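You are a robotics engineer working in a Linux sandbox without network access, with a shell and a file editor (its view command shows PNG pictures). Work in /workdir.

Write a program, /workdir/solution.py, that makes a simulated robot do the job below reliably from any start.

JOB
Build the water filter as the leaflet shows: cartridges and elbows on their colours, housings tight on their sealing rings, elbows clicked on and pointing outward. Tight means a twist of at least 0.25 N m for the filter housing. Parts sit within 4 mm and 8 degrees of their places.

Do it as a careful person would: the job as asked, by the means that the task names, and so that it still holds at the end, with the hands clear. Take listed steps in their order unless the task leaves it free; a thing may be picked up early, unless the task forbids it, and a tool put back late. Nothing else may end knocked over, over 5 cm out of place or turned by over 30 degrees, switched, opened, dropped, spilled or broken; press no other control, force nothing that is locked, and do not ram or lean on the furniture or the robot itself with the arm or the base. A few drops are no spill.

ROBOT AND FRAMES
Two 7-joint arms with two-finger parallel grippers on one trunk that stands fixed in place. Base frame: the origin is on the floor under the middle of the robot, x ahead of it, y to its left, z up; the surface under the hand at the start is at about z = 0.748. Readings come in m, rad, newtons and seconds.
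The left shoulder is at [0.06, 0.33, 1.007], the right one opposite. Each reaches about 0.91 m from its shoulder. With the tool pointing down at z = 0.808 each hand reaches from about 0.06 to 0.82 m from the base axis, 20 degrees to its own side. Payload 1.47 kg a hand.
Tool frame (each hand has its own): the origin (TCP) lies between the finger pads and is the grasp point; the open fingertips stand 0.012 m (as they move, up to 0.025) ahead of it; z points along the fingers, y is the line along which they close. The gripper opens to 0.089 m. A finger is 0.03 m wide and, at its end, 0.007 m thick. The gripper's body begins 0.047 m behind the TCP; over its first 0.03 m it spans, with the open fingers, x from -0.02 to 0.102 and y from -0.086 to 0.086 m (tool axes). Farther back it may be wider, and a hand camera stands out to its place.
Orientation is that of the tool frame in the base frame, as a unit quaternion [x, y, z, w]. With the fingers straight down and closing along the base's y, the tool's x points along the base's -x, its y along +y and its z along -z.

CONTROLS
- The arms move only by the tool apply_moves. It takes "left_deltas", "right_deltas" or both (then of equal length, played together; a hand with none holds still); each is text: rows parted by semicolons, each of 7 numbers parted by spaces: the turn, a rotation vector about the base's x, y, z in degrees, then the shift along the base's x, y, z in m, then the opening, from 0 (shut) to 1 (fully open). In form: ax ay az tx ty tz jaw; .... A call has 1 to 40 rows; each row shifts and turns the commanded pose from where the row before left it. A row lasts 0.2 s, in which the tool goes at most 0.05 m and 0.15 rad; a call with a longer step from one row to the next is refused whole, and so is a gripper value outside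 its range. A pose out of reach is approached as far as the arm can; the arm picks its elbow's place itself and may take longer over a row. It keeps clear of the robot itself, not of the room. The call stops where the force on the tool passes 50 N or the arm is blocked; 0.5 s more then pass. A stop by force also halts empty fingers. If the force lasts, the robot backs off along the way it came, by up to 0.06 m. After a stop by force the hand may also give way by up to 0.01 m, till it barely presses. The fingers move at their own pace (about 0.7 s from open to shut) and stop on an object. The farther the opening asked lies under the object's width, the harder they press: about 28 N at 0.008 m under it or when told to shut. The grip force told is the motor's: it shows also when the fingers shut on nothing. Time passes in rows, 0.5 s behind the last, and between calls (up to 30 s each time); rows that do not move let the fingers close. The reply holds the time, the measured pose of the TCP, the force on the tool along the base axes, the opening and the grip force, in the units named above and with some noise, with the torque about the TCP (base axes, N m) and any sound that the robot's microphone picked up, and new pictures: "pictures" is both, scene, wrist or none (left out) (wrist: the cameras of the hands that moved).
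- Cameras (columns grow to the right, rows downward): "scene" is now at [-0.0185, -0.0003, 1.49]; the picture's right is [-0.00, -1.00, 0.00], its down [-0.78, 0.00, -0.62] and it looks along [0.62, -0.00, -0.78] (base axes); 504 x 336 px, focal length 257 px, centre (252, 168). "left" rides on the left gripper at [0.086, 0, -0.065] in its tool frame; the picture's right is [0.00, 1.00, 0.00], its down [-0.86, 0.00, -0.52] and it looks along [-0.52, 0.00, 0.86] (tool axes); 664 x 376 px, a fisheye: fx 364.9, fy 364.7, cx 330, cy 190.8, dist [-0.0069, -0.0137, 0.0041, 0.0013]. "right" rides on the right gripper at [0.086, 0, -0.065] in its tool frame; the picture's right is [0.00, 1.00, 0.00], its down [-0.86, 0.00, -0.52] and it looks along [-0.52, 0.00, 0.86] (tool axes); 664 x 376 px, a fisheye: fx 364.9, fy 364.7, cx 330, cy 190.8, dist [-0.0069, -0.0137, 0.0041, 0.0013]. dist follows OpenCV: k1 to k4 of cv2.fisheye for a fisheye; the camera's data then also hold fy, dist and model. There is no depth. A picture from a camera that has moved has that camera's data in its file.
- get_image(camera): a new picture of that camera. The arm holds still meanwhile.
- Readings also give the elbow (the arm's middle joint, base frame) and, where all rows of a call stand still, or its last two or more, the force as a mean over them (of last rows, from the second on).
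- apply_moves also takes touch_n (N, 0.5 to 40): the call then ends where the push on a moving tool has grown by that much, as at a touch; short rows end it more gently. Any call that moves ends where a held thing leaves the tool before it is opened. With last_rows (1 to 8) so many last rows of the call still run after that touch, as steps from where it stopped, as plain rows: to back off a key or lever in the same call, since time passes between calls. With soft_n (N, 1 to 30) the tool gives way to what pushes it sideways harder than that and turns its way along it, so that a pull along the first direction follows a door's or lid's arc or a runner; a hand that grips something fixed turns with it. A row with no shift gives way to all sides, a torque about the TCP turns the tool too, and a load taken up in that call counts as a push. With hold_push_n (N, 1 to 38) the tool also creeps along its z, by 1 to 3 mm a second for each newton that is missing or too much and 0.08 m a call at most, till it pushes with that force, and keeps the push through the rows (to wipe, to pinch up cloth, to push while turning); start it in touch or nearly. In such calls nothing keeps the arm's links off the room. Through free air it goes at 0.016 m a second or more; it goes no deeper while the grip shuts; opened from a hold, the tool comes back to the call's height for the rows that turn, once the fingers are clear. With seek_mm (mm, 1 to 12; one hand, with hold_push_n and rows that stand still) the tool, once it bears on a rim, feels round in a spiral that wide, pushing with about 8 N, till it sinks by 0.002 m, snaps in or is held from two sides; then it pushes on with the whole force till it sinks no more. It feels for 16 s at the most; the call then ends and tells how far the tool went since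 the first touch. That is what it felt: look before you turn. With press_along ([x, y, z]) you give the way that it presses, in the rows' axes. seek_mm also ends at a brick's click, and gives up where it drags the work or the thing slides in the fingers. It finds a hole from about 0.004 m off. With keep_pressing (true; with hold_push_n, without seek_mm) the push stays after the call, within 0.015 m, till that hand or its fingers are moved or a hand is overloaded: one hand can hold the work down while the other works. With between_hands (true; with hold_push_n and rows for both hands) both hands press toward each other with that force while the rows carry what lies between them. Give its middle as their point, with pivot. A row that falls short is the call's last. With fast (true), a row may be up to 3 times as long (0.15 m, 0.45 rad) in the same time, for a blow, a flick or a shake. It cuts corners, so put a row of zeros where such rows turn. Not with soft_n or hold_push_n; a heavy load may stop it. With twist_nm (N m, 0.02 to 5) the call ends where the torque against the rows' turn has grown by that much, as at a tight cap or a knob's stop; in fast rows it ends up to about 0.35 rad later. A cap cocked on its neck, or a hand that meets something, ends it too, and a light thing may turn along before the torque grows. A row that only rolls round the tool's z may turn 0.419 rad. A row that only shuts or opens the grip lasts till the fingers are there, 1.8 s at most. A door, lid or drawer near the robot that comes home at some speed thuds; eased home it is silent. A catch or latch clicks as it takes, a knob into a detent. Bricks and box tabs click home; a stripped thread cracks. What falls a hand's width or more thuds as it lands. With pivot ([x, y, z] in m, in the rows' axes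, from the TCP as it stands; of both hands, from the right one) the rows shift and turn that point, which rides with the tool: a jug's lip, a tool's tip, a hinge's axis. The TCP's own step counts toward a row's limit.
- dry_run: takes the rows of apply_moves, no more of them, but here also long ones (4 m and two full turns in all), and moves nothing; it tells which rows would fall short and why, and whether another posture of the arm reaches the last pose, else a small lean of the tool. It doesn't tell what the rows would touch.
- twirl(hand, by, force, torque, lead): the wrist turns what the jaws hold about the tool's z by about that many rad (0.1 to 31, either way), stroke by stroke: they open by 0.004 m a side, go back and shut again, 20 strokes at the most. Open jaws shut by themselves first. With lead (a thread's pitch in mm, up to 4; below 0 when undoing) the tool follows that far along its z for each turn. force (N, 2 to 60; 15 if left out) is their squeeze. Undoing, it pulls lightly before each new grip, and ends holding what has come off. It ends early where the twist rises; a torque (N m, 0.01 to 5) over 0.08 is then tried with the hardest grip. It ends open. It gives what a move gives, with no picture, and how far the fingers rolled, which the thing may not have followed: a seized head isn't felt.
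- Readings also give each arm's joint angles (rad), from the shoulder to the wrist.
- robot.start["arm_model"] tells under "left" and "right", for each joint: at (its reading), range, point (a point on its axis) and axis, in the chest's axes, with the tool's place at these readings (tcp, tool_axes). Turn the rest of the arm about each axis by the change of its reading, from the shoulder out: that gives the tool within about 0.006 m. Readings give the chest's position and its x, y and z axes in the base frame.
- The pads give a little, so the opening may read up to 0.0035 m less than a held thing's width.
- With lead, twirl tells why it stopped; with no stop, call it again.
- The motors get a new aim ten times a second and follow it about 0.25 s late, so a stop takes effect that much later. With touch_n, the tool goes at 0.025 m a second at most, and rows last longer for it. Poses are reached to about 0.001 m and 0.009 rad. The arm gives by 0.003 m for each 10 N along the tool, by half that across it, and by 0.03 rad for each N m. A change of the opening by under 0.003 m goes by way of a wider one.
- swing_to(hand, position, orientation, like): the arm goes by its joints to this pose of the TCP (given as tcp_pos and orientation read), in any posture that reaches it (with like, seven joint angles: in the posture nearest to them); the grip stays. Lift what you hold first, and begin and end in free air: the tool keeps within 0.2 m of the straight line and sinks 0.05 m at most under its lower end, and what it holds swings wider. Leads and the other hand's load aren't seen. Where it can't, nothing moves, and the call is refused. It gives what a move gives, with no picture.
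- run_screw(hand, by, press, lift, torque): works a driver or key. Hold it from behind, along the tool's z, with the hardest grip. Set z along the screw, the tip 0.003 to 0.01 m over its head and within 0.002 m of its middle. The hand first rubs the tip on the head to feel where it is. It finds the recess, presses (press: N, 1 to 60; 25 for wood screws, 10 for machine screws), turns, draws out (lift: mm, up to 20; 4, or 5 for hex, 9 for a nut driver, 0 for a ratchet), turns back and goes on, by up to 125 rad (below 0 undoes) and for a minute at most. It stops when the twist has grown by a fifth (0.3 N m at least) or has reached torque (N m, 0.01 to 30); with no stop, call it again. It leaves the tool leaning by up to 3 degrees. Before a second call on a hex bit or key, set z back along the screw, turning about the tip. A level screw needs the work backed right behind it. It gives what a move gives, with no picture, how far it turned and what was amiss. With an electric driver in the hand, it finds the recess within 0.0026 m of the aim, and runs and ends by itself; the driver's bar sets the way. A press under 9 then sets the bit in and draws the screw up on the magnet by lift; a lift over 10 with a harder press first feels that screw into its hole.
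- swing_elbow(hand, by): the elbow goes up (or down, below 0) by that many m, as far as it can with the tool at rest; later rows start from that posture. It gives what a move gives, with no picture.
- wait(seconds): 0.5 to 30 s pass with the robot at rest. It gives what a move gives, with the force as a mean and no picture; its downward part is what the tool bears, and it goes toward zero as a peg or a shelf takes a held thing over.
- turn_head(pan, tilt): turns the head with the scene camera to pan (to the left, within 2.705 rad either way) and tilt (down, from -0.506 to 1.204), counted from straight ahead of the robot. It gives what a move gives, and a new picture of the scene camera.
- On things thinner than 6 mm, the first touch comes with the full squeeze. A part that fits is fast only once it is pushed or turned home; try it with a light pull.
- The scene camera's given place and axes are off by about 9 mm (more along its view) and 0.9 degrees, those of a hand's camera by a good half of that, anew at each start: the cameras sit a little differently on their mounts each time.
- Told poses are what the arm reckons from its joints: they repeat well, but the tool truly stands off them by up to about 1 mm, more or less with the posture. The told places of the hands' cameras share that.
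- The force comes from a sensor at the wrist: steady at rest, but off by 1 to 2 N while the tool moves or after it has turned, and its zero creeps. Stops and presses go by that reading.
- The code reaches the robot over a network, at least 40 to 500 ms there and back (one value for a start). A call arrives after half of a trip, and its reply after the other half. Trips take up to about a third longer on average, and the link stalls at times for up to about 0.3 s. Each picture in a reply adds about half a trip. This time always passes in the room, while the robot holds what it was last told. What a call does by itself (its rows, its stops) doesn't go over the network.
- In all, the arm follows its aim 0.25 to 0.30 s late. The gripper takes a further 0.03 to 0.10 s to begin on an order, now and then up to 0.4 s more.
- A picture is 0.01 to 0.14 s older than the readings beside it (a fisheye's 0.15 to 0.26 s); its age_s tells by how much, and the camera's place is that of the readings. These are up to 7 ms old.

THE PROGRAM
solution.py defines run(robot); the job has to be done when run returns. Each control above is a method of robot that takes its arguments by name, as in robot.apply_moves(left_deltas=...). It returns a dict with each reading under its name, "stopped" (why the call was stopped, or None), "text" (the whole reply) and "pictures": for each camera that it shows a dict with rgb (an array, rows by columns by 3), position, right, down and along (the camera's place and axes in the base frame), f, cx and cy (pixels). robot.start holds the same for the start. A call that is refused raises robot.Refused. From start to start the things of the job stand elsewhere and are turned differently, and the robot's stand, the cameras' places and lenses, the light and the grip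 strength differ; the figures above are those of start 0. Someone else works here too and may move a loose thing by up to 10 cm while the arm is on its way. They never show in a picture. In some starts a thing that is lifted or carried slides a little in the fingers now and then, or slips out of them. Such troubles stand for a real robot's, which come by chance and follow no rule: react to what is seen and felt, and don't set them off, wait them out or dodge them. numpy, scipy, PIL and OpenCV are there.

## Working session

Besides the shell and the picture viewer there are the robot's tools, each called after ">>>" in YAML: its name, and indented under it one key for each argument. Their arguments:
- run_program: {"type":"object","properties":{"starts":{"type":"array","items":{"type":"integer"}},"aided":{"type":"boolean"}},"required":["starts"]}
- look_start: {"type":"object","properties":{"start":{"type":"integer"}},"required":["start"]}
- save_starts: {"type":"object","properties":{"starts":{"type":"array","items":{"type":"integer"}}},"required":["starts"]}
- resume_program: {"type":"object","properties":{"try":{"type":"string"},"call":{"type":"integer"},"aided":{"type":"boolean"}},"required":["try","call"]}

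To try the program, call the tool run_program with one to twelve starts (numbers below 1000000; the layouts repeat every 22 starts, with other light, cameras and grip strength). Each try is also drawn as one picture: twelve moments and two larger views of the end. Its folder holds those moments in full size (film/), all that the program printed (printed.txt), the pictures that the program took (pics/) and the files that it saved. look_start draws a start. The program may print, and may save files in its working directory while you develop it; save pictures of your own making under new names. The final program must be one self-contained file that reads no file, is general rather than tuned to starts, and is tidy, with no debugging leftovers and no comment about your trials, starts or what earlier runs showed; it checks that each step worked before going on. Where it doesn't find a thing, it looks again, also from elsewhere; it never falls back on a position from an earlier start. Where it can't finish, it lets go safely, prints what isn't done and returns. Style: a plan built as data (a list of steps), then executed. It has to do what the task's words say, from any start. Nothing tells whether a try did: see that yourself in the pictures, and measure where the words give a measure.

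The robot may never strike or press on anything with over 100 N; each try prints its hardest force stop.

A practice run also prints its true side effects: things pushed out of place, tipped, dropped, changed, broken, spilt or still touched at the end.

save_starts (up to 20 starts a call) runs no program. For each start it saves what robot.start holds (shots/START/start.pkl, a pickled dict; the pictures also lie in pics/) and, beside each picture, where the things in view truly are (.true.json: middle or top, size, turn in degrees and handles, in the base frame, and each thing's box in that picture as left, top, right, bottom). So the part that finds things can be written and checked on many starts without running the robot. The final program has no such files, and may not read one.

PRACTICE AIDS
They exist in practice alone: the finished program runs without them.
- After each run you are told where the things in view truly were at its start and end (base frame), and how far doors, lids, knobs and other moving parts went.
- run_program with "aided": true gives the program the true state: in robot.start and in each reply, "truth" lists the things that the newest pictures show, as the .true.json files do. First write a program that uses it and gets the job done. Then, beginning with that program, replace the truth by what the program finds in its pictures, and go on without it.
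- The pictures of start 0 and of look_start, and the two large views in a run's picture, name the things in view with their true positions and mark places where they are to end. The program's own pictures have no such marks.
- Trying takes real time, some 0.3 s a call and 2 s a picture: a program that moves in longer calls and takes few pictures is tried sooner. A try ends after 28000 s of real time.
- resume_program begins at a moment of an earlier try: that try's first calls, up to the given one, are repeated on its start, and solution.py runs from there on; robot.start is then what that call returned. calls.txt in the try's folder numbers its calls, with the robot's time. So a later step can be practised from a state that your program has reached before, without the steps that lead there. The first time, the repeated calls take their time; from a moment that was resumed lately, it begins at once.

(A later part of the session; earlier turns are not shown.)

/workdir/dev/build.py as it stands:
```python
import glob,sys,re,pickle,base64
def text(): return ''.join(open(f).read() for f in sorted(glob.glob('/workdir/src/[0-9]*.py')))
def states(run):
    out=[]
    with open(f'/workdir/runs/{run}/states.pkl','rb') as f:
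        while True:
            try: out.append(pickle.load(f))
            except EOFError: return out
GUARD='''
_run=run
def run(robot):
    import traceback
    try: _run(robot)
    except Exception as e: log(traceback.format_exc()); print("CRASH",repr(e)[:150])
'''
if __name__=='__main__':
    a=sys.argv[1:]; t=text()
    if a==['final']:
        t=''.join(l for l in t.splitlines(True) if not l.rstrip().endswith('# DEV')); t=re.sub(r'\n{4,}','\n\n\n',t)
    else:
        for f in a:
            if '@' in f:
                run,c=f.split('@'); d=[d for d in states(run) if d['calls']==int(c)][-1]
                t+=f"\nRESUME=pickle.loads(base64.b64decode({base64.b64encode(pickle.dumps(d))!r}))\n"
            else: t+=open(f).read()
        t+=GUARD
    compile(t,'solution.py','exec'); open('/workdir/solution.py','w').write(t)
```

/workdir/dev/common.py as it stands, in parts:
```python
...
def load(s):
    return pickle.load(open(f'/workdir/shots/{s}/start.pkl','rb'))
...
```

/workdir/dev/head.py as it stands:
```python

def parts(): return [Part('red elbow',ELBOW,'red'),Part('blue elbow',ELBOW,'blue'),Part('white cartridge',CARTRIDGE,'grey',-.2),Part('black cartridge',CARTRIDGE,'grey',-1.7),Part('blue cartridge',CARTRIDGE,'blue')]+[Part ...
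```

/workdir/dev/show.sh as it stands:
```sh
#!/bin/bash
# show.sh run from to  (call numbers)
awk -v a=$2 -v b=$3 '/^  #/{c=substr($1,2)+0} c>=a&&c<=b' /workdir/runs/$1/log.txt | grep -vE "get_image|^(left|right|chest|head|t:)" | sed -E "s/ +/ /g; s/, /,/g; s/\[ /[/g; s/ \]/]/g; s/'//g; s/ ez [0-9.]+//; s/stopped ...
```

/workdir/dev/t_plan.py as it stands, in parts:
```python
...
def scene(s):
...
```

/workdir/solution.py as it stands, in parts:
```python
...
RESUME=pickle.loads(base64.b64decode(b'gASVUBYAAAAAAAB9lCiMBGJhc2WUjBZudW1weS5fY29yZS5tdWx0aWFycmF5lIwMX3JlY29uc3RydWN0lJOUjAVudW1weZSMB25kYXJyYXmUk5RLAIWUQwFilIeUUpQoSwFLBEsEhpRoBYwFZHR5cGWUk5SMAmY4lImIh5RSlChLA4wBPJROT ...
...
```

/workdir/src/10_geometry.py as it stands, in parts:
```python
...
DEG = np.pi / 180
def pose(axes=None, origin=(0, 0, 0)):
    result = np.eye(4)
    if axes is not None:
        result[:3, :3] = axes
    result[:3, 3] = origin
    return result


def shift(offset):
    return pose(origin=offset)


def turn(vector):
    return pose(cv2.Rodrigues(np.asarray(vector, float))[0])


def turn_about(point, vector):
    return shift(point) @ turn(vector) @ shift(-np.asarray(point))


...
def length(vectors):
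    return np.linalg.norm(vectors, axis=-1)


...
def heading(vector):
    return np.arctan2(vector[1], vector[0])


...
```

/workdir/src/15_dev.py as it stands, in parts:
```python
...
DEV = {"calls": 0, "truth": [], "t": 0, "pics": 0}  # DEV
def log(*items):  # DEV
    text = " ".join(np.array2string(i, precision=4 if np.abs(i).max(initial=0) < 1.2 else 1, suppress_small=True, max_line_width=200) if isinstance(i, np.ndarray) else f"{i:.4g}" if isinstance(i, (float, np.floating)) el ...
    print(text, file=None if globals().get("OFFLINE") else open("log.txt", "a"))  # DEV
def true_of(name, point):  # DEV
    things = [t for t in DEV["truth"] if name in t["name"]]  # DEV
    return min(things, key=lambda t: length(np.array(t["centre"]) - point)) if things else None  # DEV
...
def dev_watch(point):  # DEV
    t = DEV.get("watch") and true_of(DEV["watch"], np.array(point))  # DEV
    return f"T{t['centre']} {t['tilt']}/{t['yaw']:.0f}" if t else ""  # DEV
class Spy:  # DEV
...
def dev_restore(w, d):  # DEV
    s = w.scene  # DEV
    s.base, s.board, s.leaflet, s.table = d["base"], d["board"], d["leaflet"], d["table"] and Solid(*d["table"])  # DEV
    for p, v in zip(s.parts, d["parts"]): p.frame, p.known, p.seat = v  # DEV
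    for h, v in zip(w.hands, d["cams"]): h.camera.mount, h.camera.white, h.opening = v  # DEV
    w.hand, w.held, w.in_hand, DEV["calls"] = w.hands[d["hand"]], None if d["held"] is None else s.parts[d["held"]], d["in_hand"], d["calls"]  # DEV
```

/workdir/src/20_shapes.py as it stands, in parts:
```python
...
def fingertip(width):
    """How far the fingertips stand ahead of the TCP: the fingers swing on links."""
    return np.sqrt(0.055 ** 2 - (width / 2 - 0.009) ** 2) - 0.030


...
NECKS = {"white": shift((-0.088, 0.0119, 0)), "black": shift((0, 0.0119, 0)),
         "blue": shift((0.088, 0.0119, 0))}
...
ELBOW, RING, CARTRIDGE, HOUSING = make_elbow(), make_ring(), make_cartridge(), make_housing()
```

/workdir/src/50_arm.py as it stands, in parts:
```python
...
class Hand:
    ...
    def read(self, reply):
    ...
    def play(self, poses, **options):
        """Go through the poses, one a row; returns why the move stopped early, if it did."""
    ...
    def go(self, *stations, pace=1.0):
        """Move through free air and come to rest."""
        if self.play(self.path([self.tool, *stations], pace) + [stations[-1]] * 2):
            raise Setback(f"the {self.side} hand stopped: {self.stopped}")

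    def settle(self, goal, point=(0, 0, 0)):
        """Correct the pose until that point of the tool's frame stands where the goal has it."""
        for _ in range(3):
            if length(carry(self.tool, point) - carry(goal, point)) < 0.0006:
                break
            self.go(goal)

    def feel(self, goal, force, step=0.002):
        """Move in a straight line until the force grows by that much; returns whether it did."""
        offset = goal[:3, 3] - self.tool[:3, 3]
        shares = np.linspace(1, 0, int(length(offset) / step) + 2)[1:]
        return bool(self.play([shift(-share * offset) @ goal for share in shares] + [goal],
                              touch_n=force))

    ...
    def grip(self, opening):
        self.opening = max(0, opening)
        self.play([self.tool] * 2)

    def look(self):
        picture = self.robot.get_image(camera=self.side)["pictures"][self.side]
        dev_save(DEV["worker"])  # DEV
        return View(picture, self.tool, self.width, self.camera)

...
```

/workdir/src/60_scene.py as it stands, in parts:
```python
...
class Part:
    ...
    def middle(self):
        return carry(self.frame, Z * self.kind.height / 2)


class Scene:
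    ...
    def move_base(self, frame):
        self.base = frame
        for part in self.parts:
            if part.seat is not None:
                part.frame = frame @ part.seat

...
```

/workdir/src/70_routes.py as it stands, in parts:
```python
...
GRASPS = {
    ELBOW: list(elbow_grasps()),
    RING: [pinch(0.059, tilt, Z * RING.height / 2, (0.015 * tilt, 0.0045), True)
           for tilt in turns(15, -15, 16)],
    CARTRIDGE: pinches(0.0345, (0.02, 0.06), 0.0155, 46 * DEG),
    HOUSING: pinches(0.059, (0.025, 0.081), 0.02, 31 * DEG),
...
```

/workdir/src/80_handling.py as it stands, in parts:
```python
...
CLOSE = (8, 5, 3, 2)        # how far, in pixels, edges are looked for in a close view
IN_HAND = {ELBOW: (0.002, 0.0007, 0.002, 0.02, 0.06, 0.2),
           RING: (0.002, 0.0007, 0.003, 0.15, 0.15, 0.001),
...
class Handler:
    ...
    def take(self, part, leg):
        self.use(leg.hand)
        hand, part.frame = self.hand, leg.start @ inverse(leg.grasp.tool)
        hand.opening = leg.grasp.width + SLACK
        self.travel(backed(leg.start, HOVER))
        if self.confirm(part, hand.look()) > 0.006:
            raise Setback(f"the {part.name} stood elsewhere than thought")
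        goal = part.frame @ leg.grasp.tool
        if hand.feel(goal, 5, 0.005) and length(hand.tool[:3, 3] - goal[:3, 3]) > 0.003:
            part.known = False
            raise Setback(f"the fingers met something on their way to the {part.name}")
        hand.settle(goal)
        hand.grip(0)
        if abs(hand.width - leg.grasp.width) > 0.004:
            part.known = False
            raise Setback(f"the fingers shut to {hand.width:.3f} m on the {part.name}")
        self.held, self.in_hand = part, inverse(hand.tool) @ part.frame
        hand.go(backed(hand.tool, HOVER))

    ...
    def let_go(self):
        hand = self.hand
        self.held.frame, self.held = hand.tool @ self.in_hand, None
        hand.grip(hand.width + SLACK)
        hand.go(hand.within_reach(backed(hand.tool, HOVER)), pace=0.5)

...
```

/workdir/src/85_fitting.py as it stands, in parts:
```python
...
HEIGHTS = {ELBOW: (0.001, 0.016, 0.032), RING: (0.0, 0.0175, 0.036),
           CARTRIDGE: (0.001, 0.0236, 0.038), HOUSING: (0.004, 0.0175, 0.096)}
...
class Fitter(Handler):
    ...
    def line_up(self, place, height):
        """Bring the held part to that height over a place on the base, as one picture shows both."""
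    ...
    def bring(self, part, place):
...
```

```bash
cd /workdir; dev/show.sh 011_start7 66 200 | grep -vE "^(leg|sight)" | sed -E 's/ Mz [-0-9.]+//; s/\{touch_n: [0-9.]+\}/f/'
```

```text
 #68 r n13 p [0.5253,-0.1514,0.8311] F [-0.1,0.1,-0.2] w 0.0696 0 T[0.525,-0.15,0.77] 0/-90
confirm ring 0.838 [0.495 0.097 1.151] [0.056 0.036 0.005] TRUE err [0.9 -1.3 1.5] at [0.525,-0.15,0.77] tilt 0/0.1 yaw -90.0
 #70 r n10 f p [0.5256,-0.1513,0.788] F [0.0,-0.3,0.0] w 0.0696 0.1 T[0.525,-0.15,0.77] 0/-90
 #71 r n2 p [0.5256,-0.1512,0.7881] F [-0.2,-0.1,0.0] w 0.0588 2.5 T[0.525,-0.151,0.773] 6/-90
 #72 r n5 p [0.5259,-0.1517,0.8336] F [-0.1,0.1,-0.1] w 0.0588 2.7 T[0.525,-0.151,0.818] 6/-90
 #73 r n18 p [0.6828,-0.1492,0.8505] F [0.2,-0.1,0.1] w 0.0588 2.2 T[0.683,-0.149,0.835] 6/-49
inspect ring 0.777 [-0.7 -0.7 -2.] [-6.4 -0.3 -0.] TRUE err [0.3 -1.5 1.] at [0.683,-0.149,0.835] tilt 6/6.6 yaw -49.0
line up [-0.8 1.1 -15.3]
 #75 r n8 p [0.6832,-0.1498,0.8355] F [0.0,0.2,0.1] w 0.0588 2.5 T[0.682,-0.148,0.82] 0/-49
inspect ring 0.807 [-0.088 -0.028 0.050] [0.165 -0.262 0.001] TRUE err [0.5 -1.9 0.9] at [0.682,-0.148,0.82] tilt 0/0.3 yaw -49.0
line up [0.2 0.1 -3.]
 #77 r n5 p [0.6831,-0.1499,0.8324] F [0.2,0.0,0.0] w 0.0588 2.6 T[0.682,-0.148,0.817] 0/-49
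 #78 r n5 f p [0.6835,-0.1497,0.8294] F [-0.5,-0.2,-0.4] w 0.0588 3.3 T[0.682,-0.148,0.815] 1/-49
 #79 r n5 f p [0.6835,-0.1496,0.8262] F [0.4,0.1,0.0] w 0.0588 2.5 T[0.682,-0.148,0.811] 1/-49
 #80 r n6 f p [0.6835,-0.1495,0.8222] F [-0.1,0.3,0.0] w 0.0588 2.9 T[0.682,-0.148,0.807] 0/-49
 #81 r n8 f p [0.6835,-0.1498,0.8204] F [0.1,0.0,0.3] w 0.0588 2.3 TOUCH 4 T[0.682,-0.148,0.805] 0/-49
 #82 r n2 p [0.6834,-0.1498,0.8204] F [-0.2,-0.2,0.0] w 0.0684 0 T[0.682,-0.148,0.798] 0/-49
 #83 r n7 p [0.6873,-0.1533,0.8653] F [0.1,-0.3,0.0] w 0.0684 0.1 T[0.682,-0.148,0.798] 0/-49
===== black 0.003
 #85 r n17 p [0.5257,-0.0619,0.8338] F [-0.2,0.1,0.0] w 0.0684 0 T[0.525,-0.06,0.77] 0/-90
confirm ring 0.846 [0.946 -0.814 -0.716] [-0.321 -0.355 -0.318] TRUE err [1.2 -1.8 2.] at [0.525,-0.06,0.77] tilt 0/0.5 yaw -90.0
 #87 r n11 f p [0.5252,-0.0617,0.7895] F [-0.1,0.2,-0.2] w 0.0684 0 T[0.525,-0.06,0.77] 0/-90
 #88 r n5 p [0.5263,-0.0616,0.7885] F [0.1,0.3,-0.3] w 0.0684 0.1 T[0.525,-0.06,0.77] 0/-90
 #89 r n2 p [0.5263,-0.0616,0.7886] F [-0.2,0.2,-0.1] w 0.0584 7.4 T[0.525,-0.061,0.774] 9/-90
 #90 r n6 p [0.5261,-0.0616,0.8331] F [0.2,0.1,-0.2] w 0.0584 7.9 T[0.525,-0.061,0.819] 9/-90
 #91 r n24 p [0.6822,-0.0615,0.8515] F [0.1,0.1,0.4] w 0.058 5.9 T[0.682,-0.062,0.839] 13/-8
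inspect ring 0.760 [-1.7 -2.8 -4.3] [-13.1 -0.6 -0.] TRUE err [0.9 -1.7 0.7] at [0.682,-0.062,0.839] tilt 13/13.0 yaw -8.0
line up [-0.4 2.1 -18.7]
 #93 r n11 p [0.6823,-0.0609,0.8338] F [-0.2,0.2,0.0] w 0.058 5.8 T[0.68,-0.061,0.822] 1/-8
 #94 r n5 p [0.6817,-0.063,0.8332] F [4.0,-0.2,-0.2] w 0.058 6.7 T[0.679,-0.063,0.821] 1/-8
 #95 r n5 p [0.6817,-0.063,0.8332] F [4.0,-0.5,-0.1] w 0.058 6.9 {right hand out of reach,approached as far as the arm can: row 1 (row 1: the arm is stretched; short by 0.004 m and 0.017 rad)
 #96 r n5 p [0.6817,-0.0627,0.8333] F [6.7,0.4,-0.2] w 0.058 6.2 T[0.679,-0.062,0.821] 1/-8
inspect ring 0.684 [0.421 0.194 -0.100] [0.323 -0.502 0.003] TRUE err [1.2 -2.1 0.6] at [0.679,-0.062,0.821] tilt 1/0.8 yaw -8.0
line up [2.8 2.1 -3.6]
 #98 r n5 p [0.6817,-0.0627,0.8333] F [6.7,0.3,0.0] w 0.058 6.7 {right hand out of reach,approached as far as the arm can: row 1 (row 1: the arm is stretched; short by 0.003 m and 0.0 rad)} T
 #99 r n5 p [0.6814,-0.0629,0.8332] F [7.3,1.0,1.2] w 0.058 7.6 {right hand out of reach,approached as far as the arm can: row 2 (row 2: the arm is stretched; short by 0.004 m and 0.0 rad)} T[0
 #100 r n5 p [0.6814,-0.0627,0.8327] F [6.1,-0.7,2.1] w 0.058 6.9 {right hand out of reach,approached as far as the arm can: row 2 (row 2: the arm is stretched; short by 0.003 m and 0.0 rad)}
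 #101 r n5 p [0.6815,-0.0629,0.8325] F [6.1,-0.7,3.8] w 0.058 6.4 {right hand out of reach,approached as far as the arm can: row 2 (row 2: the arm is stretched; short by 0.004 m and 0.0 rad)}
 #102 r n9 f p [0.6817,-0.0625,0.8325] F [0.4,-0.1,-0.6] w 0.058 6.2 TOUCH 2 T[0.679,-0.062,0.82] 1/-8
 #103 r n11 f p [0.6814,-0.0637,0.8318] F [2.3,0.5,-0.3] w 0.058 6.8 TOUCH 3 T[0.678,-0.063,0.82] 1/-8
 #104 r n15 f p [0.6813,-0.0639,0.8319] F [2.9,-0.3,-0.5] w 0.058 6.5 TOUCH 2 T[0.678,-0.063,0.82] 1/-8
 #105 r n21 f p [0.6814,-0.0637,0.8316] F [1.2,0.4,-0.2] w 0.058 6.1 TOUCH 1 T[0.678,-0.063,0.82] 1/-8
 #106 r n2 p [0.6813,-0.0638,0.8317] F [0.1,0.2,-0.1] w 0.0684 0.1 T[0.679,-0.062,0.809] 23/-11
 #107 r n7 p [0.6675,-0.0751,0.8759] F [-0.2,-0.1,0.0] w 0.0684 0.2 T[0.679,-0.062,0.809] 23/-11
===== white 0.000
 #109 r n19 p [0.3001,-0.4201,1.0498] F [0.3,0.0,0.1] w 0.0684 0 T[0.681,-0.148,0.798] 0/-49
 #110 l n22 p [0.5248,0.0302,0.8332] F [1.2,0.9,-0.1] w 0.0688 0 T[0.525,0.03,0.77] 0/-90
confirm ring 0.829 [0.247 -0.436 0.954] [-0.058 -0.000 0.005] TRUE err [0. -0.4 1.8] at [0.525,0.03,0.77] tilt 0/0.5 yaw -90.0
 #112 l n10 f p [0.5242,0.029,0.7882] F [-0.3,0.3,-0.3] w 0.0688 0.2 T[0.525,0.03,0.77] 0/-90
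 #113 l n5 p [0.5256,0.0299,0.7884] F [0.1,0.1,-0.2] w 0.0688 0.1 T[0.525,0.03,0.77] 0/-90
 #114 l n5 p [0.5248,0.0292,0.7881] F [-0.3,-0.2,-0.3] w 0.0688 0 T[0.525,0.03,0.77] 0/-90
 #115 l n2 p [0.5248,0.0292,0.7881] F [-0.2,-0.2,-0.3] w 0.0588 0.1 T[0.525,0.03,0.77] 0/-90
 #116 l n5 p [0.5254,0.0296,0.8333] F [-0.5,0.1,-0.3] w 0.0588 0 T[0.526,0.03,0.815] 1/-90
 #117 l n16 p [0.6832,0.0254,0.8504] F [-0.1,0.2,0.0] w 0.0588 0.4 T[0.683,0.026,0.832] 0/-80
inspect ring 0.753 [0.189 0.024 0.470] [-0.349 0.820 -0.002] TRUE err [0.4 -0.6 1.7] at [0.683,0.026,0.832] tilt 0/0.4 yaw -80.0
line up [-1.9 2.2 -11.8]
 #119 l n5 p [0.681,0.0277,0.8389] F [0.1,0.0,-0.3] w 0.0588 0 T[0.681,0.029,0.82] 0/-80
inspect ring 0.753 [0.400 -0.033 0.315] [-0.017 -0.874 0.000] TRUE err [0.3 -1.2 1.9] at [0.681,0.029,0.82] tilt 0/1.1 yaw -80.0
line up [0.2 -0. -3.]
 #121 l n5 p [0.6809,0.028,0.8356] F [-0.3,0.1,-0.4] w 0.0588 0.3 T[0.681,0.029,0.817] 1/-80
 #122 l n5 f p [0.6818,0.0278,0.8331] F [0.1,-0.2,-0.1] w 0.0588 0.3 T[0.682,0.028,0.814] 1/-80
 #123 l n5 f p [0.6808,0.0288,0.8287] F [-0.4,0.3,-0.1] w 0.0588 0 T[0.681,0.028,0.798] 0/-82
 #124 l n5 f p [0.6809,0.0274,0.826] F [0.4,-0.1,0.0] w 0.0588 0.1 T[0.681,0.028,0.798] 0/-82
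 #125 l n8 f p [0.6811,0.0282,0.8196] F [0.0,0.3,0.4] w 0.0588 0.1 T[0.681,0.028,0.798] 0/-82
 #126 l n2 p [0.681,0.0282,0.8196] F [-0.2,0.2,0.4] w 0.0688 0 T[0.681,0.028,0.798] 0/-82
 #127 l n7 p [0.6809,0.0283,0.8647] F [-0.3,0.3,0.1] w 0.0688 0 T[0.681,0.028,0.798] 0/-82
```

```bash
cd /workdir; cat > dev/x3.py <<'E'
def run(robot):
    w=DEV['worker']=Fitter(Spy(robot),parts()); P=w.scene.parts; dev_restore(w,RESUME); hand=w.hand; hand.grip(.069)
    axes=hand.tool[:3,:3]; p0=hand.tool[:3,3].copy()
    for depth in(.0025,.0045,.0075):
      for sq in(.0006,.001,.0015,.003):
        out=[]
        for dy in(-.001,0,.001):
            c=np.array(true_of('ring',p0)['centre'])
            goal=pose(axes,(c[0]+.0005,c[1]-.0008+dy,.7705+fingertip(.059)-depth))
            hand.go(goal,pace=.3); hand.grip(.059-sq); hand.play([hand.tool]*8); t=true_of('ring',p0)
            out.append(f"{t['tilt']}d z{t['centre'][2]} dy{1000*(t['centre'][1]-c[1]):.0f} w{hand.width} f{hand.reply['right_grasp_force']}")
            hand.grip(.069)
        print(depth,sq,' | '.join(out))
E
python dev/build.py dev/head.py dev/x3.py 010_start7@67
```

```text
(no output)
```

>>> resume_program:
  try: "010_start7"
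  call: 66
  aided: true

```text
start 7: the program ran to its end; ended at 388 s after 145 calls; force stops 0; side effects: none; picture: runs/012_start7/film.png
truly, at the start (base frame, m): filter base middle [0.67, -0.06, 0.79], turned -90.0 degrees; sealing ring middle [0.525, 0.03, 0.77], turned -90.0 degrees; white filter cartridge middle [0.5, 0.221, 0.8], turned 45.0 degrees; sealing ring middle [0.525, -0.06, 0.77], turned -90.0 degrees; black filter cartridge middle [0.608, 0.302, 0.788], turned -67.0 degrees; sealing ring middle [0.525, -0.15, 0.77], turned -90.0 degrees; blue filter cartridge middle [0.525, 0.108, 0.8], turned -69.0 degrees; filter housing middle [0.54, -0.376, 0.809], turned 57.0 degrees; filter housing middle [0.403, -0.26, 0.777], turned -85.0 degrees; filter housing middle [0.823, -0.389, 0.777], turned -109.0 degrees; red elbow connector middle [0.646, -0.271, 0.776], turned -77.0 degrees; blue elbow connector middle [0.44, -0.104, 0.764], turned 17.0 degrees; green draining board middle [0.62, -0.06, 0.758], turned -90.0 degrees
truly, at the end (base frame, m): filter base middle [0.67, -0.06, 0.79], turned -90.0 degrees; sealing ring middle [0.525, 0.03, 0.77], turned -90.0 degrees; white filter cartridge middle [0.5, 0.221, 0.8], turned 45.0 degrees; sealing ring middle [0.525, -0.06, 0.77], turned -90.0 degrees; black filter cartridge middle [0.608, 0.302, 0.788], turned -67.0 degrees; sealing ring middle [0.523, -0.155, 0.77], turned -83.0 degrees; blue filter cartridge middle [0.525, 0.108, 0.8], turned -69.0 degrees; filter housing middle [0.54, -0.376, 0.809], turned 57.0 degrees; filter housing middle [0.403, -0.26, 0.777], turned -85.0 degrees; red elbow connector middle [0.661, 0.096, 0.823], turned -102.0 degrees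; green draining board middle [0.62, -0.06, 0.758], turned -90.0 degrees; water filter leaflet middle [0.89, -0.066, 0.881], turned -90.0 degrees
0.0025 0.0006 9d z0.774 dy-1 w0.0584 f0.1 | 3d z0.772 dy1 w0.0588 f1.1 | 5d z0.772 dy0 w0.0588 f0.1
0.0025 0.001 3d z0.771 dy-1 w0.0588 f2.1 | 6d z0.773 dy0 w0.0588 f2.2 | 1d z0.771 dy0 w0.0588 f0.7
0.0025 0.0015 1d z0.771 dy0 w0.0588 f3.1 | 2d z0.771 dy-1 w0.0588 f3.6 | 6d z0.773 dy1 w0.0588 f2.4
0.0025 0.003 12d z0.776 dy-2 w0.058 f7.8 | 1d z0.772 dy-1 w0.0588 f8.0 | 7d z0.773 dy2 w0.0588 f7.8
0.0045 0.0006 11d z0.775 dy-2 w0.0584 f0.4 | 0d z0.771 dy0 w0.0588 f1.5 | 2d z0.771 dy1 w0.0588 f0.1
0.0045 0.001 9d z0.775 dy-2 w0.0584 f1.2 | 1d z0.771 dy0 w0.0588 f1.4 | 3d z0.771 dy2 w0.0588 f2.3
0.0045 0.0015 2d z0.772 dy-1 w0.0588 f2.8 | 0d z0.77 dy0 w0.0588 f3.1 | 4d z0.772 dy2 w0.0588 f2.6
0.0045 0.003 2d z0.773 dy-2 w0.0588 f7.8 | 1d z0.771 dy1 w0.0588 f8.2 | 1d z0.771 dy0 w0.0588 f8.5
0.0075 0.0006 1d z0.771 dy-1 w0.0588 f0.9 | 0d z0.77 dy0 w0.0592 f0.6 | 2d z0.771 dy0 w0.0588 f0.7
0.0075 0.001 0d z0.77 dy0 w0.0588 f1.6 | 0d z0.77 dy0 w0.0588 f2.0 | 4d z0.772 dy1 w0.0588 f0.3
0.0075 0.0015 1d z0.771 dy-2 w0.0584 f2.2 | 0d z0.77 dy0 w0.0588 f2.9 | 0d z0.77 dy0 w0.0588 f2.8
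0.0075 0.003 3d z0.772 dy0 w0.0584 f7.6 | 0d z0.77 dy0 w0.0584 f6.5 | 3d z0.771 dy1 w0.0584 f5.5
```

```bash
cd /workdir; cat > dev/ed.py <<'E'
def sub(f,a,b):
    import glob
    f=glob.glob(f'/workdir/src/{f}*.py')[0]; t=open(f).read(); assert t.count(a)==1,(f,a,t.count(a)); open(f,'w').write(t.replace(a,b))
def between(f,a,b,new):
    import glob
    f=glob.glob(f'/workdir/src/{f}*.py')[0]; t=open(f).read(); assert t.count(a)==1,(f,a,t.count(a)); i=t.index(a); j=t.index(b,i+1) if b else len(t); open(f,'w').write(t[:i]+new+t[j:])
E
cd dev; python - <<'E'
from ed import *
sub('70','(0.015 * tilt, 0.0045), True)','(0.015 * tilt, 0.0075 - 0.009 * abs(tilt)), True)')
sub('80','''        hand.grip(0)
''','''        for opening in RING_PINCHES if part.kind is RING else [0]:
            hand.grip(opening)
''')
sub('80','IN_HAND = {','RING_PINCHES = (0.058, 0.063, 0.0575)   # light, and twice: a hard or one-sided pinch tips a ring\nIN_HAND = {')
E
cd ..; cat > dev/x4.py <<'E'
def run(robot):
    w=DEV['worker']=Fitter(Spy(robot),parts()); P=w.scene.parts; dev_restore(w,RESUME); DEV['calls']-=1
    place=NECKS['blue']
    for part in(min(P[5:8],key=lambda p:p.middle[1]),P[4],max(P[8:],key=lambda p:p.frame[2,2])):
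        log('=====',part.name); DEV['watch']=part.kind.name
        home,entry,over=HEIGHTS[part.kind]
        w.bring(part,place); hand=w.hand
        if part.kind is HOUSING: w.line_up(place,.088); hand.feel(shift(-Z*.066)@w.aim,4,.005)
        else: w.line_up(place,entry+.006)
        zero=w.line_up(place,entry+.003)
        hand.feel(zero,3,.0015); log('height',hand.tool[2,3]-zero[2,3])
        if part.kind is HOUSING: break
        w.let_go(); hand.look(); part.seat=place; w.scene.move_base(w.scene.base)
    hand.look()
    axis=(zero@w.in_hand)[:3,3]
    def arc(a,step=.13): return [turn_about(axis,Z*x)@hand.tool for x in np.linspace(0,a,int(abs(a)/step)+2)[1:]]
    a=50*DEG
    for k in range(14):
        stop=hand.play(arc(-a),twist_nm=.2,hold_push_n=5,press_along=[0,0,-1]); log('height',hand.tool[2,3]-zero[2,3],heading(hand.tool[:3,0])/DEG)
        if k==0 or stop: print(hand.text[:700])
        if stop: break
        hand.grip(.069); a=100*DEG; hand.play(arc(a)); hand.look(); hand.grip(0)
    hand.look()
E
python dev/build.py dev/head.py dev/x4.py 010_start7@67
```

```text
(no output)
```

>>> resume_program:
  try: "010_start7"
  call: 66
  aided: true

```text
start 7: the program ran to its end; ended at 349 s after 95 calls; force stops 0; side effects: filter bowl is still touched; picture: runs/013_start7/film.png
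truly, at the start (base frame, m): filter base middle [0.67, -0.06, 0.79], turned -90.0 degrees; sealing ring middle [0.525, 0.03, 0.77], turned -90.0 degrees; white filter cartridge middle [0.5, 0.221, 0.8], turned 45.0 degrees; sealing ring middle [0.525, -0.06, 0.77], turned -90.0 degrees; black filter cartridge middle [0.608, 0.302, 0.788], turned -67.0 degrees; sealing ring middle [0.525, -0.15, 0.77], turned -90.0 degrees; blue filter cartridge middle [0.525, 0.108, 0.8], turned -69.0 degrees; filter housing middle [0.54, -0.376, 0.809], turned 57.0 degrees; filter housing middle [0.403, -0.26, 0.777], turned -85.0 degrees; filter housing middle [0.823, -0.389, 0.777], turned -109.0 degrees; red elbow connector middle [0.646, -0.271, 0.776], turned -77.0 degrees; blue elbow connector middle [0.44, -0.104, 0.764], turned 17.0 degrees; green draining board middle [0.62, -0.06, 0.758], turned -90.0 degrees
truly, at the end (base frame, m): filter base middle [0.673, -0.06, 0.79], turned -89.0 degrees; sealing ring middle [0.525, 0.03, 0.77], turned -90.0 degrees; white filter cartridge middle [0.5, 0.221, 0.8], turned 45.0 degrees; sealing ring middle [0.525, -0.06, 0.77], turned -90.0 degrees; black filter cartridge middle [0.608, 0.302, 0.788], turned -67.0 degrees; blue filter cartridge middle [0.687, -0.148, 0.836], turned -97.0 degrees; filter housing middle [0.687, -0.148, 0.85], turned 163.0 degrees; filter housing middle [0.403, -0.26, 0.777], turned -85.0 degrees; filter housing middle [0.823, -0.389, 0.777], turned -109.0 degrees; red elbow connector middle [0.661, 0.095, 0.823], turned -101.0 degrees; blue elbow connector middle [0.659, -0.212, 0.816], turned -74.0 degrees; green draining board middle [0.62, -0.06, 0.758], turned -90.0 degrees; water filter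 leaflet middle [0.89, -0.066, 0.881], turned -90.0 degrees
t: 273.6
left_tcp_pos: [0.2999, 0.4207, 1.0499]
left_orientation: [1.0, -0.004, 0.003, 0.0]
left_contact_force: [1.0, 0.9, -0.2]
left_moment: [-0.12, 0.16, 0.0]
left_width: 0.0888
left_grasp_force: 0.0
left_joint angles: [-0.422, -0.78, 0.04, 2.447, 0.03, 1.47, -0.407]
left_elbow: [-0.093, 0.2588, 1.252]
right_tcp_pos: [0.6809, -0.1484, 0.896]
right_orientation: [0.991, 0.003, 0.133, -0.001]
right_contact_force: [-6.6, -0.5, 3.7]
right_moment: [-0.04, 0.12, 0.04]
right_width: 0.0584
right_grasp_force: 28.2
right_joint angles: [0.939, 0.635, -0.785, 1.653, 0.503, 0.798, -0.003]
right_elbow: [0.2099, -0.1871, 1.221]
right joints allow a turn about the tool's z of: [3.316, -3.491]
chest positio
t: 348.8
left_tcp_pos: [0.3001, 0.4211, 1.0496]
left_orientation: [1.0, -0.004, 0.003, 0.001]
left_contact_force: [0.9, 1.9, -0.5]
left_moment: [-0.24, 0.14, 0.0]
left_width: 0.0888
left_grasp_force: 0.0
left_joint angles: [-0.421, -0.78, 0.038, 2.447, 0.03, 1.47, -0.405]
left_elbow: [-0.093, 0.2588, 1.252]
right_tcp_pos: [0.6525, -0.1623, 0.8786]
right_orientation: [0.972, 0.196, 0.129, -0.027]
right_contact_force: [-5.5, -2.3, 3.0]
right_moment: [-0.16, -0.11, -0.13]
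right_width: 0.0492
right_grasp_force: 26.1
right_joint angles: [0.436, 0.415, -0.187, 1.848, 0.188, 0.627, -0.262]
right_elbow: [0.2141, -0.269, 1.2539]
right joints allow a turn about the tool's z of: [3.84, -3.491]
chest po
```

```bash
cd /workdir; dev/show.sh 013_start7 66 200 260 | grep -vE "^(leg|sight|line)" | sed -E 's/\{touch_n: [0-9.]+\}/f/; s/twist_nm/tw/; s/hold_push_n/hp/'
```

```text
 #67 r n13 p [0.5254,-0.1513,0.8282] F [0.2,-0.1,0.0] Mz 0.0 w 0.0696 0 T[0.525,-0.15,0.77] 0/-90
confirm ring 0.826 [0.429 0.062 1.033] [0.107 -0.046 0.048] TRUE err [0.9 -1.4 1.4] at [0.525,-0.15,0.77] tilt 0/0.2 yaw -90.0
 #69 r n10 f p [0.5252,-0.1509,0.785] F [0.1,-0.1,0.3] Mz 0.0 w 0.0696 0.1 T[0.525,-0.15,0.77] 0/-90
 #70 r n5 p [0.526,-0.152,0.7853] F [0.1,0.3,-0.1] Mz 0.0 w 0.0696 0.1 T[0.525,-0.15,0.77] 0/-90
 #71 r n5 p [0.525,-0.1512,0.7852] F [-0.1,-0.1,-0.4] Mz 0.0 w 0.0696 0.1 T[0.525,-0.15,0.77] 0/-90
 #72 r n5 p [0.5267,-0.1513,0.785] F [0.2,-0.1,0.0] Mz 0.0 w 0.0696 0.1 T[0.525,-0.15,0.77] 0/-90
 #73 r n2 p [0.5266,-0.1513,0.7849] F [0.0,0.1,-0.1] Mz 0.0 w 0.0588 0.5 T[0.525,-0.151,0.773] 7/-90
 #74 r n2 p [0.5266,-0.1514,0.7849] F [-0.1,-0.1,0.2] Mz 0.0 w 0.0628 0 T[0.525,-0.151,0.77] 0/-90
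 #75 r n2 p [0.5266,-0.1514,0.7849] F [0.1,-0.1,0.2] Mz 0.0 w 0.0588 2.2 T[0.525,-0.151,0.772] 3/-90
 #76 r n5 p [0.5258,-0.1517,0.8295] F [0.1,-0.1,-0.4] Mz 0.0 w 0.0588 2.7 T[0.524,-0.151,0.816] 3/-90
 #77 r n18 p [0.6831,-0.1493,0.8478] F [0.1,0.2,-0.3] Mz 0.0 w 0.0588 2.8 T[0.682,-0.148,0.835] 3/-130
inspect ring 0.728 [1. 1. -1.6] [3.1 -0.7 -0.] TRUE err [1.1 -1.6 0.9] at [0.682,-0.148,0.835] tilt 3/2.9 yaw -130.0
 #79 r n6 p [0.6829,-0.1491,0.8334] F [-0.1,-0.3,-0.1] Mz 0.0 w 0.0588 2.2 T[0.681,-0.148,0.82] 1/-130
inspect ring 0.790 [-0.251 -0.081 0.499] [-0.014 -0.061 -0.000] TRUE err [1.4 -1.7 1.] at [0.681,-0.148,0.82] tilt 1/0.3 yaw -130.0
 #81 r n5 p [0.6828,-0.1485,0.8311] F [0.2,0.0,-0.1] Mz 0.0 w 0.0588 2.7 T[0.681,-0.147,0.818] 0/-130
 #82 r n5 p [0.6833,-0.1486,0.8298] F [-0.1,0.0,-0.1] Mz 0.0 w 0.0588 2.1 T[0.682,-0.147,0.817] 1/-130
 #83 r n5 p [0.6832,-0.1492,0.8302] F [0.0,0.0,-0.3] Mz 0.0 w 0.0588 2.8 T[0.682,-0.148,0.817] 0/-130
 #84 r n15 f p [0.6828,-0.1486,0.8184] F [-0.2,-0.1,0.2] Mz 0.01 w 0.0588 2.8 TOUCH 10 T[0.681,-0.148,0.805] 2/-129
height 0.008
 #85 r n2 p [0.6828,-0.1485,0.8183] F [-0.1,-0.1,0.2] Mz 0.0 w 0.0684 0.1 T[0.682,-0.147,0.798] 0/-129
 #86 r n6 p [0.6845,-0.1469,0.8635] F [-0.3,0.1,0.0] Mz 0.0 w 0.0684 0.1 T[0.682,-0.147,0.798] 0/-129
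===== blue cartridge
 #88 r n26 p [0.5241,0.1074,0.8764] F [0.3,0.0,-0.2] Mz 0.0 w 0.0444 0.1 T[0.525,0.108,0.8] 0/-69
confirm blue cartridge 0.906 [1.6 -2. -0.4] [-0.386 -0.022 0.136] TRUE err [1.2 -1.5 0.4] at [0.525,0.108,0.8] tilt 0/0.3 yaw -69.0
 #90 r n11 f p [0.5267,0.1067,0.8301] F [-0.1,-0.2,0.1] Mz -0.01 w 0.0444 0.1 T[0.525,0.108,0.8] 0/-69
 #91 r n5 p [0.5258,0.1064,0.8314] F [-0.1,-0.1,0.0] Mz 0.0 w 0.0444 0 T[0.525,0.108,0.8] 0/-69
 #92 r n5 p [0.5264,0.1066,0.8301] F [0.3,-0.1,-0.1] Mz -0.01 w 0.0444 0.2 T[0.525,0.108,0.8] 0/-69
 #93 r n5 p [0.5263,0.1067,0.8313] F [0.1,0.0,-0.2] Mz 0.0 w 0.0444 0.1 T[0.525,0.108,0.8] 0/-69
 #94 r n2 p [0.5261,0.1068,0.8313] F [-0.2,0.0,-0.1] Mz -0.01 w 0.0344 27.7 T[0.526,0.108,0.8] 0/-69
 #95 r n5 p [0.5266,0.1063,0.876] F [0.0,0.1,-1.4] Mz -0.01 w 0.0344 27.9 T[0.526,0.107,0.845] 0/-69
 #96 r n18 p [0.6821,-0.1493,0.9052] F [0.3,-0.1,-1.1] Mz 0.0 w 0.0344 28.5 T[0.683,-0.148,0.874] 1/-98
inspect blue cartridge 0.821 [0.504 1.142 0.352] [0.443 0.039 -0.001] TRUE err [0.4 -1.9 -0.1] at [0.683,-0.148,0.874] tilt 1/0.3 yaw -98.0
 #98 r n5 p [0.6812,-0.1496,0.8948] F [0.1,-0.3,-1.1] Mz 0.0 w 0.0344 27.6 T[0.682,-0.148,0.864] 1/-98
 #99 r n5 p [0.6815,-0.1481,0.8966] F [0.1,-0.1,-1.1] Mz -0.01 w 0.0344 28 T[0.682,-0.147,0.865] 0/-98
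 #100 r n5 p [0.6813,-0.1495,0.8951] F [0.0,0.1,-1.2] Mz 0.0 w 0.0344 28.5 T[0.682,-0.148,0.864] 0/-98
 #101 r n5 p [0.6812,-0.1494,0.896] F [-0.2,-0.1,-1.1] Mz 0.0 w 0.0344 28.2 T[0.682,-0.148,0.865] 0/-98
inspect blue cartridge 0.807 [0.207 0.031 -0.200] [0.094 -0.024 -0.000] TRUE err [0.4 -1.8 -0.1] at [0.682,-0.148,0.865] tilt 0/0.6 yaw -98.0
 #103 r n5 p [0.6814,-0.1484,0.8927] F [0.2,-0.3,-1.3] Mz 0.01 w 0.0344 28 T[0.682,-0.147,0.862] 0/-98
 #104 r n19 f p [0.6815,-0.1488,0.8672] F [0.5,-0.1,0.5] Mz -0.01 w 0.0344 28.3 TOUCH 19 T[0.682,-0.148,0.836] 1/-98
height 0.001
 #105 r n2 p [0.6814,-0.1489,0.8671] F [0.0,-0.3,0.2] Mz -0.01 w 0.0448 0 T[0.683,-0.147,0.836] 0/-98
 #106 r n7 p [0.6813,-0.1487,0.9119] F [-0.4,-0.1,-0.3] Mz -0.01 w 0.0448 0.1 T[0.683,-0.147,0.836] 0/-98
===== housing
 #108 r n22 p [0.5385,-0.3749,0.8936] F [0.2,0.0,0.4] Mz -0.01 w 0.0688 0.1 T[0.54,-0.376,0.809] 0/57
confirm housing 0.684 [0.801 -0.643 -0.394] [-0.447 -0.076 -0.055] TRUE err [0.6 -1.1 1.] at [0.54,-0.376,0.809] tilt 0/0.2 yaw 57.0
 #110 r n11 f p [0.5391,-0.3751,0.8489] F [0.1,-0.2,-0.2] Mz 0.01 w 0.0688 0 T[0.54,-0.376,0.809] 0/57
 #111 r n5 p [0.5399,-0.3749,0.8483] F [-0.3,-0.2,-0.1] Mz 0.02 w 0.0688 0.1 T[0.54,-0.376,0.809] 0/57
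 #112 r n2 p [0.5401,-0.3748,0.8486] F [-0.1,0.2,-0.1] Mz 0.01 w 0.0584 27.8 T[0.541,-0.375,0.81] 0/57
 #113 r n6 p [0.5403,-0.3753,0.8936] F [-0.1,0.1,-0.9] Mz 0.0 w 0.0584 27.5 T[0.541,-0.376,0.854] 0/57
 #114 r n25 p [0.6808,-0.1513,0.9797] F [-0.1,-0.1,-0.6] Mz 0.01 w 0.0584 27.9 T[0.681,-0.15,0.941] 1/168
inspect housing 0.483 [-2.4 0.2 0.5] [-0.06 0.041 -0.016] TRUE err [0.3 -2.4 -1.] at [0.681,-0.15,0.941] tilt 1/0.6 yaw 168.0
 #116 r n5 p [0.6819,-0.1497,0.9731] F [-0.3,0.1,-1.1] Mz 0.0 w 0.0584 28.2 T[0.683,-0.148,0.934] 0/168
 #117 r n5 p [0.6821,-0.1484,0.9729] F [-0.2,-0.2,-1.1] Mz 0.01 w 0.0584 27.5 T[0.683,-0.147,0.934] 0/167
 #118 r n5 p [0.6817,-0.1499,0.973] F [-0.2,-0.4,-1.0] Mz 0.01 w 0.0584 27.9 T[0.683,-0.148,0.935] 0/167
 #119 r n5 p [0.6817,-0.1496,0.9725] F [-0.1,0.1,-0.9] Mz 0.0 w 0.0584 27.7 T[0.683,-0.147,0.934] 0/167
 #120 r n15 f p [0.682,-0.1493,0.9072] F [-0.1,0.3,-0.3] Mz -0.01 w 0.0584 27.9 T[0.683,-0.148,0.869] 0/167
inspect housing 0.594 [0.690 0.536 -0.497] [0.137 0.011 0.037] TRUE err [0.2 -1.9 -0.9] at [0.683,-0.148,0.869] tilt 0/0.3 yaw 167.0
 #122 r n5 p [0.6813,-0.1495,0.9057] F [0.2,0.0,-0.7] Mz 0.01 w 0.0584 27.7 T[0.682,-0.148,0.867] 0/167
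 #123 r n15 f p [0.681,-0.1494,0.8965] F [-1.3,-0.1,-0.1] Mz 0.01 w 0.0584 27.6 TOUCH 8 T[0.682,-0.148,0.858] 0/167
height 0.011
 #125 r n7 {tw: 0.2,hp: 5} p [0.6809,-0.1484,0.896] F [-6.6,-0.5,3.7] Mz 0.04 w 0.0584 28.2 T[0.682,-0.148,0.857] 0/117
height 0.011 0.337
 #126 r n2 p [0.6808,-0.1485,0.896] F [-0.1,0.0,0.1] Mz 0.0 w 0.0688 0 T[0.682,-0.148,0.857] 0/117
 #127 r n14 p [0.6837,-0.1522,0.8941] F [0.4,0.5,0.4] Mz 0.02 w 0.0688 0 T[0.682,-0.148,0.857] 0/117
 #129 r n2 p [0.6825,-0.153,0.8944] F [-3.6,-0.7,1.2] Mz -0.02 w 0.0588 28.1 T[0.682,-0.148,0.857] 0/117
 #130 r n14 {tw: 0.2,hp: 5} p [0.6787,-0.1484,0.8936] F [-8.8,-1.0,5.0] Mz 0.04 w 0.0588 27.9 T[0.683,-0.148,0.857] 1/18
height 0.008 0.454
 #131 r n2 p [0.6777,-0.1484,0.8935] F [0.0,-0.2,-0.1] Mz 0.0 w 0.0692 0 T[0.682,-0.148,0.856] 0/18
 #132 r n14 p [0.6863,-0.157,0.8915] F [-0.1,0.1,0.2] Mz -0.01 w 0.0692 0.2 T[0.682,-0.148,0.856] 0/18
 #134 r n2 p [0.6839,-0.1573,0.8921] F [-6.7,-1.9,2.4] Mz 0.03 w 0.0584 27.8 T[0.682,-0.148,0.856] 0/18
 #135 r n14 {tw: 0.2,hp: 5} p [0.6752,-0.1485,0.8917] F [-9.3,-1.1,4.1] Mz 0.03 w 0.0584 28.3 T[0.684,-0.148,0.856] 1/-82
height 0.006 0.337
 #136 r n2 p [0.6737,-0.1485,0.8912] F [0.0,-0.2,0.2] Mz 0.01 w 0.0688 0.1 T[0.683,-0.148,0.855] 0/-82
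 #137 r n14 p [0.687,-0.1612,0.8904] F [0.1,0.5,0.4] Mz 0.01 w 0.0688 0 T[0.683,-0.148,0.855] 0/-82
 #139 r n2 p [0.6854,-0.1615,0.8906] F [-5.9,-1.9,1.8] Mz 0.13 w 0.0588 27.9 T[0.683,-0.148,0.855] 0/-83
 #140 r n14 {tw: 0.2,hp: 5} p [0.6703,-0.1487,0.8899] F [-8.6,0.4,4.1] Mz 0.03 w 0.0588 27.8 T[0.683,-0.148,0.854] 0/178
height 0.004 0.455
 #141 r n2 p [0.6697,-0.1487,0.8897] F [-0.1,-0.2,0.1] Mz 0.01 w 0.0692 0.1 T[0.683,-0.148,0.854] 0/178
 #142 r n14 p [0.6879,-0.1651,0.8886] F [-0.1,0.3,0.1] Mz 0.0 w 0.0692 0 T[0.683,-0.148,0.854] 0/178
 #144 r n2 p [0.6863,-0.1659,0.889] F [-6.1,-1.9,2.1] Mz 0.08 w 0.0588 27.6 T[0.683,-0.148,0.854] 0/177
 #145 r n14 {tw: 0.2,hp: 5} p [0.666,-0.1484,0.8882] F [-7.9,0.4,5.0] Mz 0.05 w 0.0588 27.5 T[0.683,-0.148,0.853] 0/78
height 0.003 0.470
 #146 r n2 p [0.6664,-0.1486,0.8879] F [0.0,-0.2,0.1] Mz 0.01 w 0.0688 0 T[0.683,-0.148,0.853] 0/78
 #147 r n14 p [0.6857,-0.1694,0.8861] F [0.0,0.4,0.1] Mz 0.0 w 0.0688 0 T[0.683,-0.148,0.853] 0/78
 #149 r n2 p [0.6867,-0.1689,0.8865] F [2.7,0.4,1.0] Mz -0.03 w 0.0584 27.9 T[0.683,-0.148,0.853] 0/77
 #150 r n14 {tw: 0.2,hp: 5} p [0.6621,-0.1489,0.8852] F [-2.8,1.0,5.0] Mz 0.01 w 0.0584 27.8 T[0.683,-0.148,0.852] 0/-22
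height 0.000 0.471
 #151 r n2 p [0.6621,-0.1489,0.8852] F [0.0,-0.2,-0.1] Mz 0.01 w 0.0696 0 T[0.683,-0.148,0.852] 0/-23
 #152 r n14 p [0.6867,-0.1733,0.8824] F [0.1,0.0,-0.1] Mz 0.0 w 0.0696 0 T[0.683,-0.148,0.852] 0/-23
 #154 r n2 p [0.6874,-0.1736,0.8829] F [3.1,0.3,-0.1] Mz -0.07 w 0.0572 27.8 T[0.683,-0.148,0.852] 0/-23
 #155 r n14 {tw: 0.2,hp: 5} p [0.6574,-0.1487,0.8815] F [-2.2,0.1,3.4] Mz 0.03 w 0.0572 27.6 T[0.683,-0.148,0.851] 0/-123
height -0.003 0.070
 #156 r n2 p [0.6574,-0.1487,0.8815] F [0.1,-0.1,0.2] Mz 0.0 w 0.0692 0.1 T[0.683,-0.148,0.851] 0/-123
 #157 r n14 p [0.6868,-0.1769,0.8791] F [-0.1,0.7,0.4] Mz 0.01 w 0.0692 0 T[0.683,-0.148,0.851] 0/-123
 #159 r n2 p [0.6876,-0.1774,0.8802] F [3.0,-0.1,2.2] Mz -0.04 w 0.0548 27.2 T[0.683,-0.148,0.851] 0/-123
 #160 r n14 {tw: 0.2,hp: 5} p [0.6525,-0.1623,0.8786] F [-5.5,-2.3,3.0] Mz -0.13 w 0.0492 26.1 stopped in row 13 (right hand): the torque grew by the amount asked T[0.685,-0.148,0.85] 0/163
height -0.006 22.79
```

```bash
cd /workdir; cat > dev/x5.py <<'E'
def run(robot):
    w=DEV['worker']=Fitter(Spy(robot),parts()); P=w.scene.parts; dev_restore(w,RESUME); hand=w.hand; DEV['watch']='housing'
    g=[g for g in GRASPS[HOUSING] if abs(g.tilt)<.01][0]
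    def tool(a,z): return shift((.6835,-.1497,z))@turn(Z*a*DEG)@g.tool
    hand.go(tool(90,.8015),pace=.5); hand.settle(tool(90,.8015)); hand.grip(0)
    print(hand.play([tool(a,.8015-(90-a)/360*.004) for a in range(82,-80,-8)],twist_nm=.1,hold_push_n=4),hand.force,hand.moment,dev_watch(hand.tool[:3,3]))
    z=hand.tool[2,3]-g.tool[2,3]
    hand.grip(.069); hand.go(tool(90,z)); hand.settle(tool(90,z)); hand.grip(0); hand.look()
    for a in range(84,-100,-6):
        hand.play([turn_about(hand.tool[:3,3],-Z*6*DEG)@hand.tool]*2)
        print(round(heading(hand.tool[:3,0])/DEG),hand.moment[2],hand.force[2],true_of('housing',hand.tool[:3,3])['yaw'],true_of('base',hand.tool[:3,3])['yaw'],hand.reply.get('heard') or '',end=' | ')
E
python dev/build.py dev/head.py dev/x5.py 013_start7@153; cd dev; python - <<'E'
from S import *
import json,glob
for s in range(22):
    T=json.load(open(glob.glob(f'/workdir/shots/{s}/pics/*scene*.true.json')[0])); T=T if isinstance(T,list) else T['things']
    b=[t for t in T if 'base' in t['name']][0]; B=shift((*b['centre'][:2],.796))@turn(Z*b['yaw']*DEG)
    print(s,b['centre'][:2],b['yaw'],[round(float(min(np.hypot(length((B@n)[:2,3]-(.06,y))-.076,.892+.247-1.007) for y in(.33,-.33))),3) for n in NECKS.values()],end=' | ')
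E
```

```text
0 [0.67, 0.04] -90.0 [0.593, 0.624, 0.621] | 1 [0.68, 0.109] -90.0 [0.585, 0.608, 0.641] | 2 [0.67, 0.025] -89.0 [0.596, 0.631, 0.617] | 3 [0.715, -0.051] -87.0 [0.661, 0.66, 0.636] | 4 [0.717, 0.095] -90.0 [0.623, 0.647, 0.68] | 5 [0.672, 0.017] -89.0 [0.6, 0.636, 0.615] | 6 [0.675, 0.014] -90.0 [0.606, 0.64, 0.615] | 7 [0.67, -0.06] -90.0 [0.629, 0.616, 0.587] | 8 [0.681, 0.04] -90.0 [0.603, 0.634, 0.631] | 9 [0.67, 0.14] -90.0 [0.57, 0.589, 0.619] | 10 [0.67, 0.09] -90.0 [0.579, 0.605, 0.641] | 11 [0.67, 0.04] -90.0 [0.593, 0.624, 0.621] | 12 [0.67, 0.09] -90.0 [0.579, 0.605, 0.641] | 13 [0.72, 0.04] -90.0 [0.639, 0.669, 0.666] | 14 [0.711, 0.046] -91.0 [0.631, 0.659, 0.659] | 15 [0.669, 0.018] -91.0 [0.6, 0.633, 0.61] | 16 [0.66, 0.103] -88.0 [0.564, 0.591, 0.629] | 17 [0.67, -0.06] -90.0 [0.629, 0.616, 0.587] | 18 [0.716, 0.173] -91.0 [0.611, 0.624, 0.648] | 19 [0.72, 0.14] -90.0 [0.618, 0.636, 0.664] | 20 [0.67, -0.01] -90.0 [0.609, 0.637, 0.602] | 21 [0.681, 0.085] 85.0 [0.623, 0.595, 0.576] | 
```

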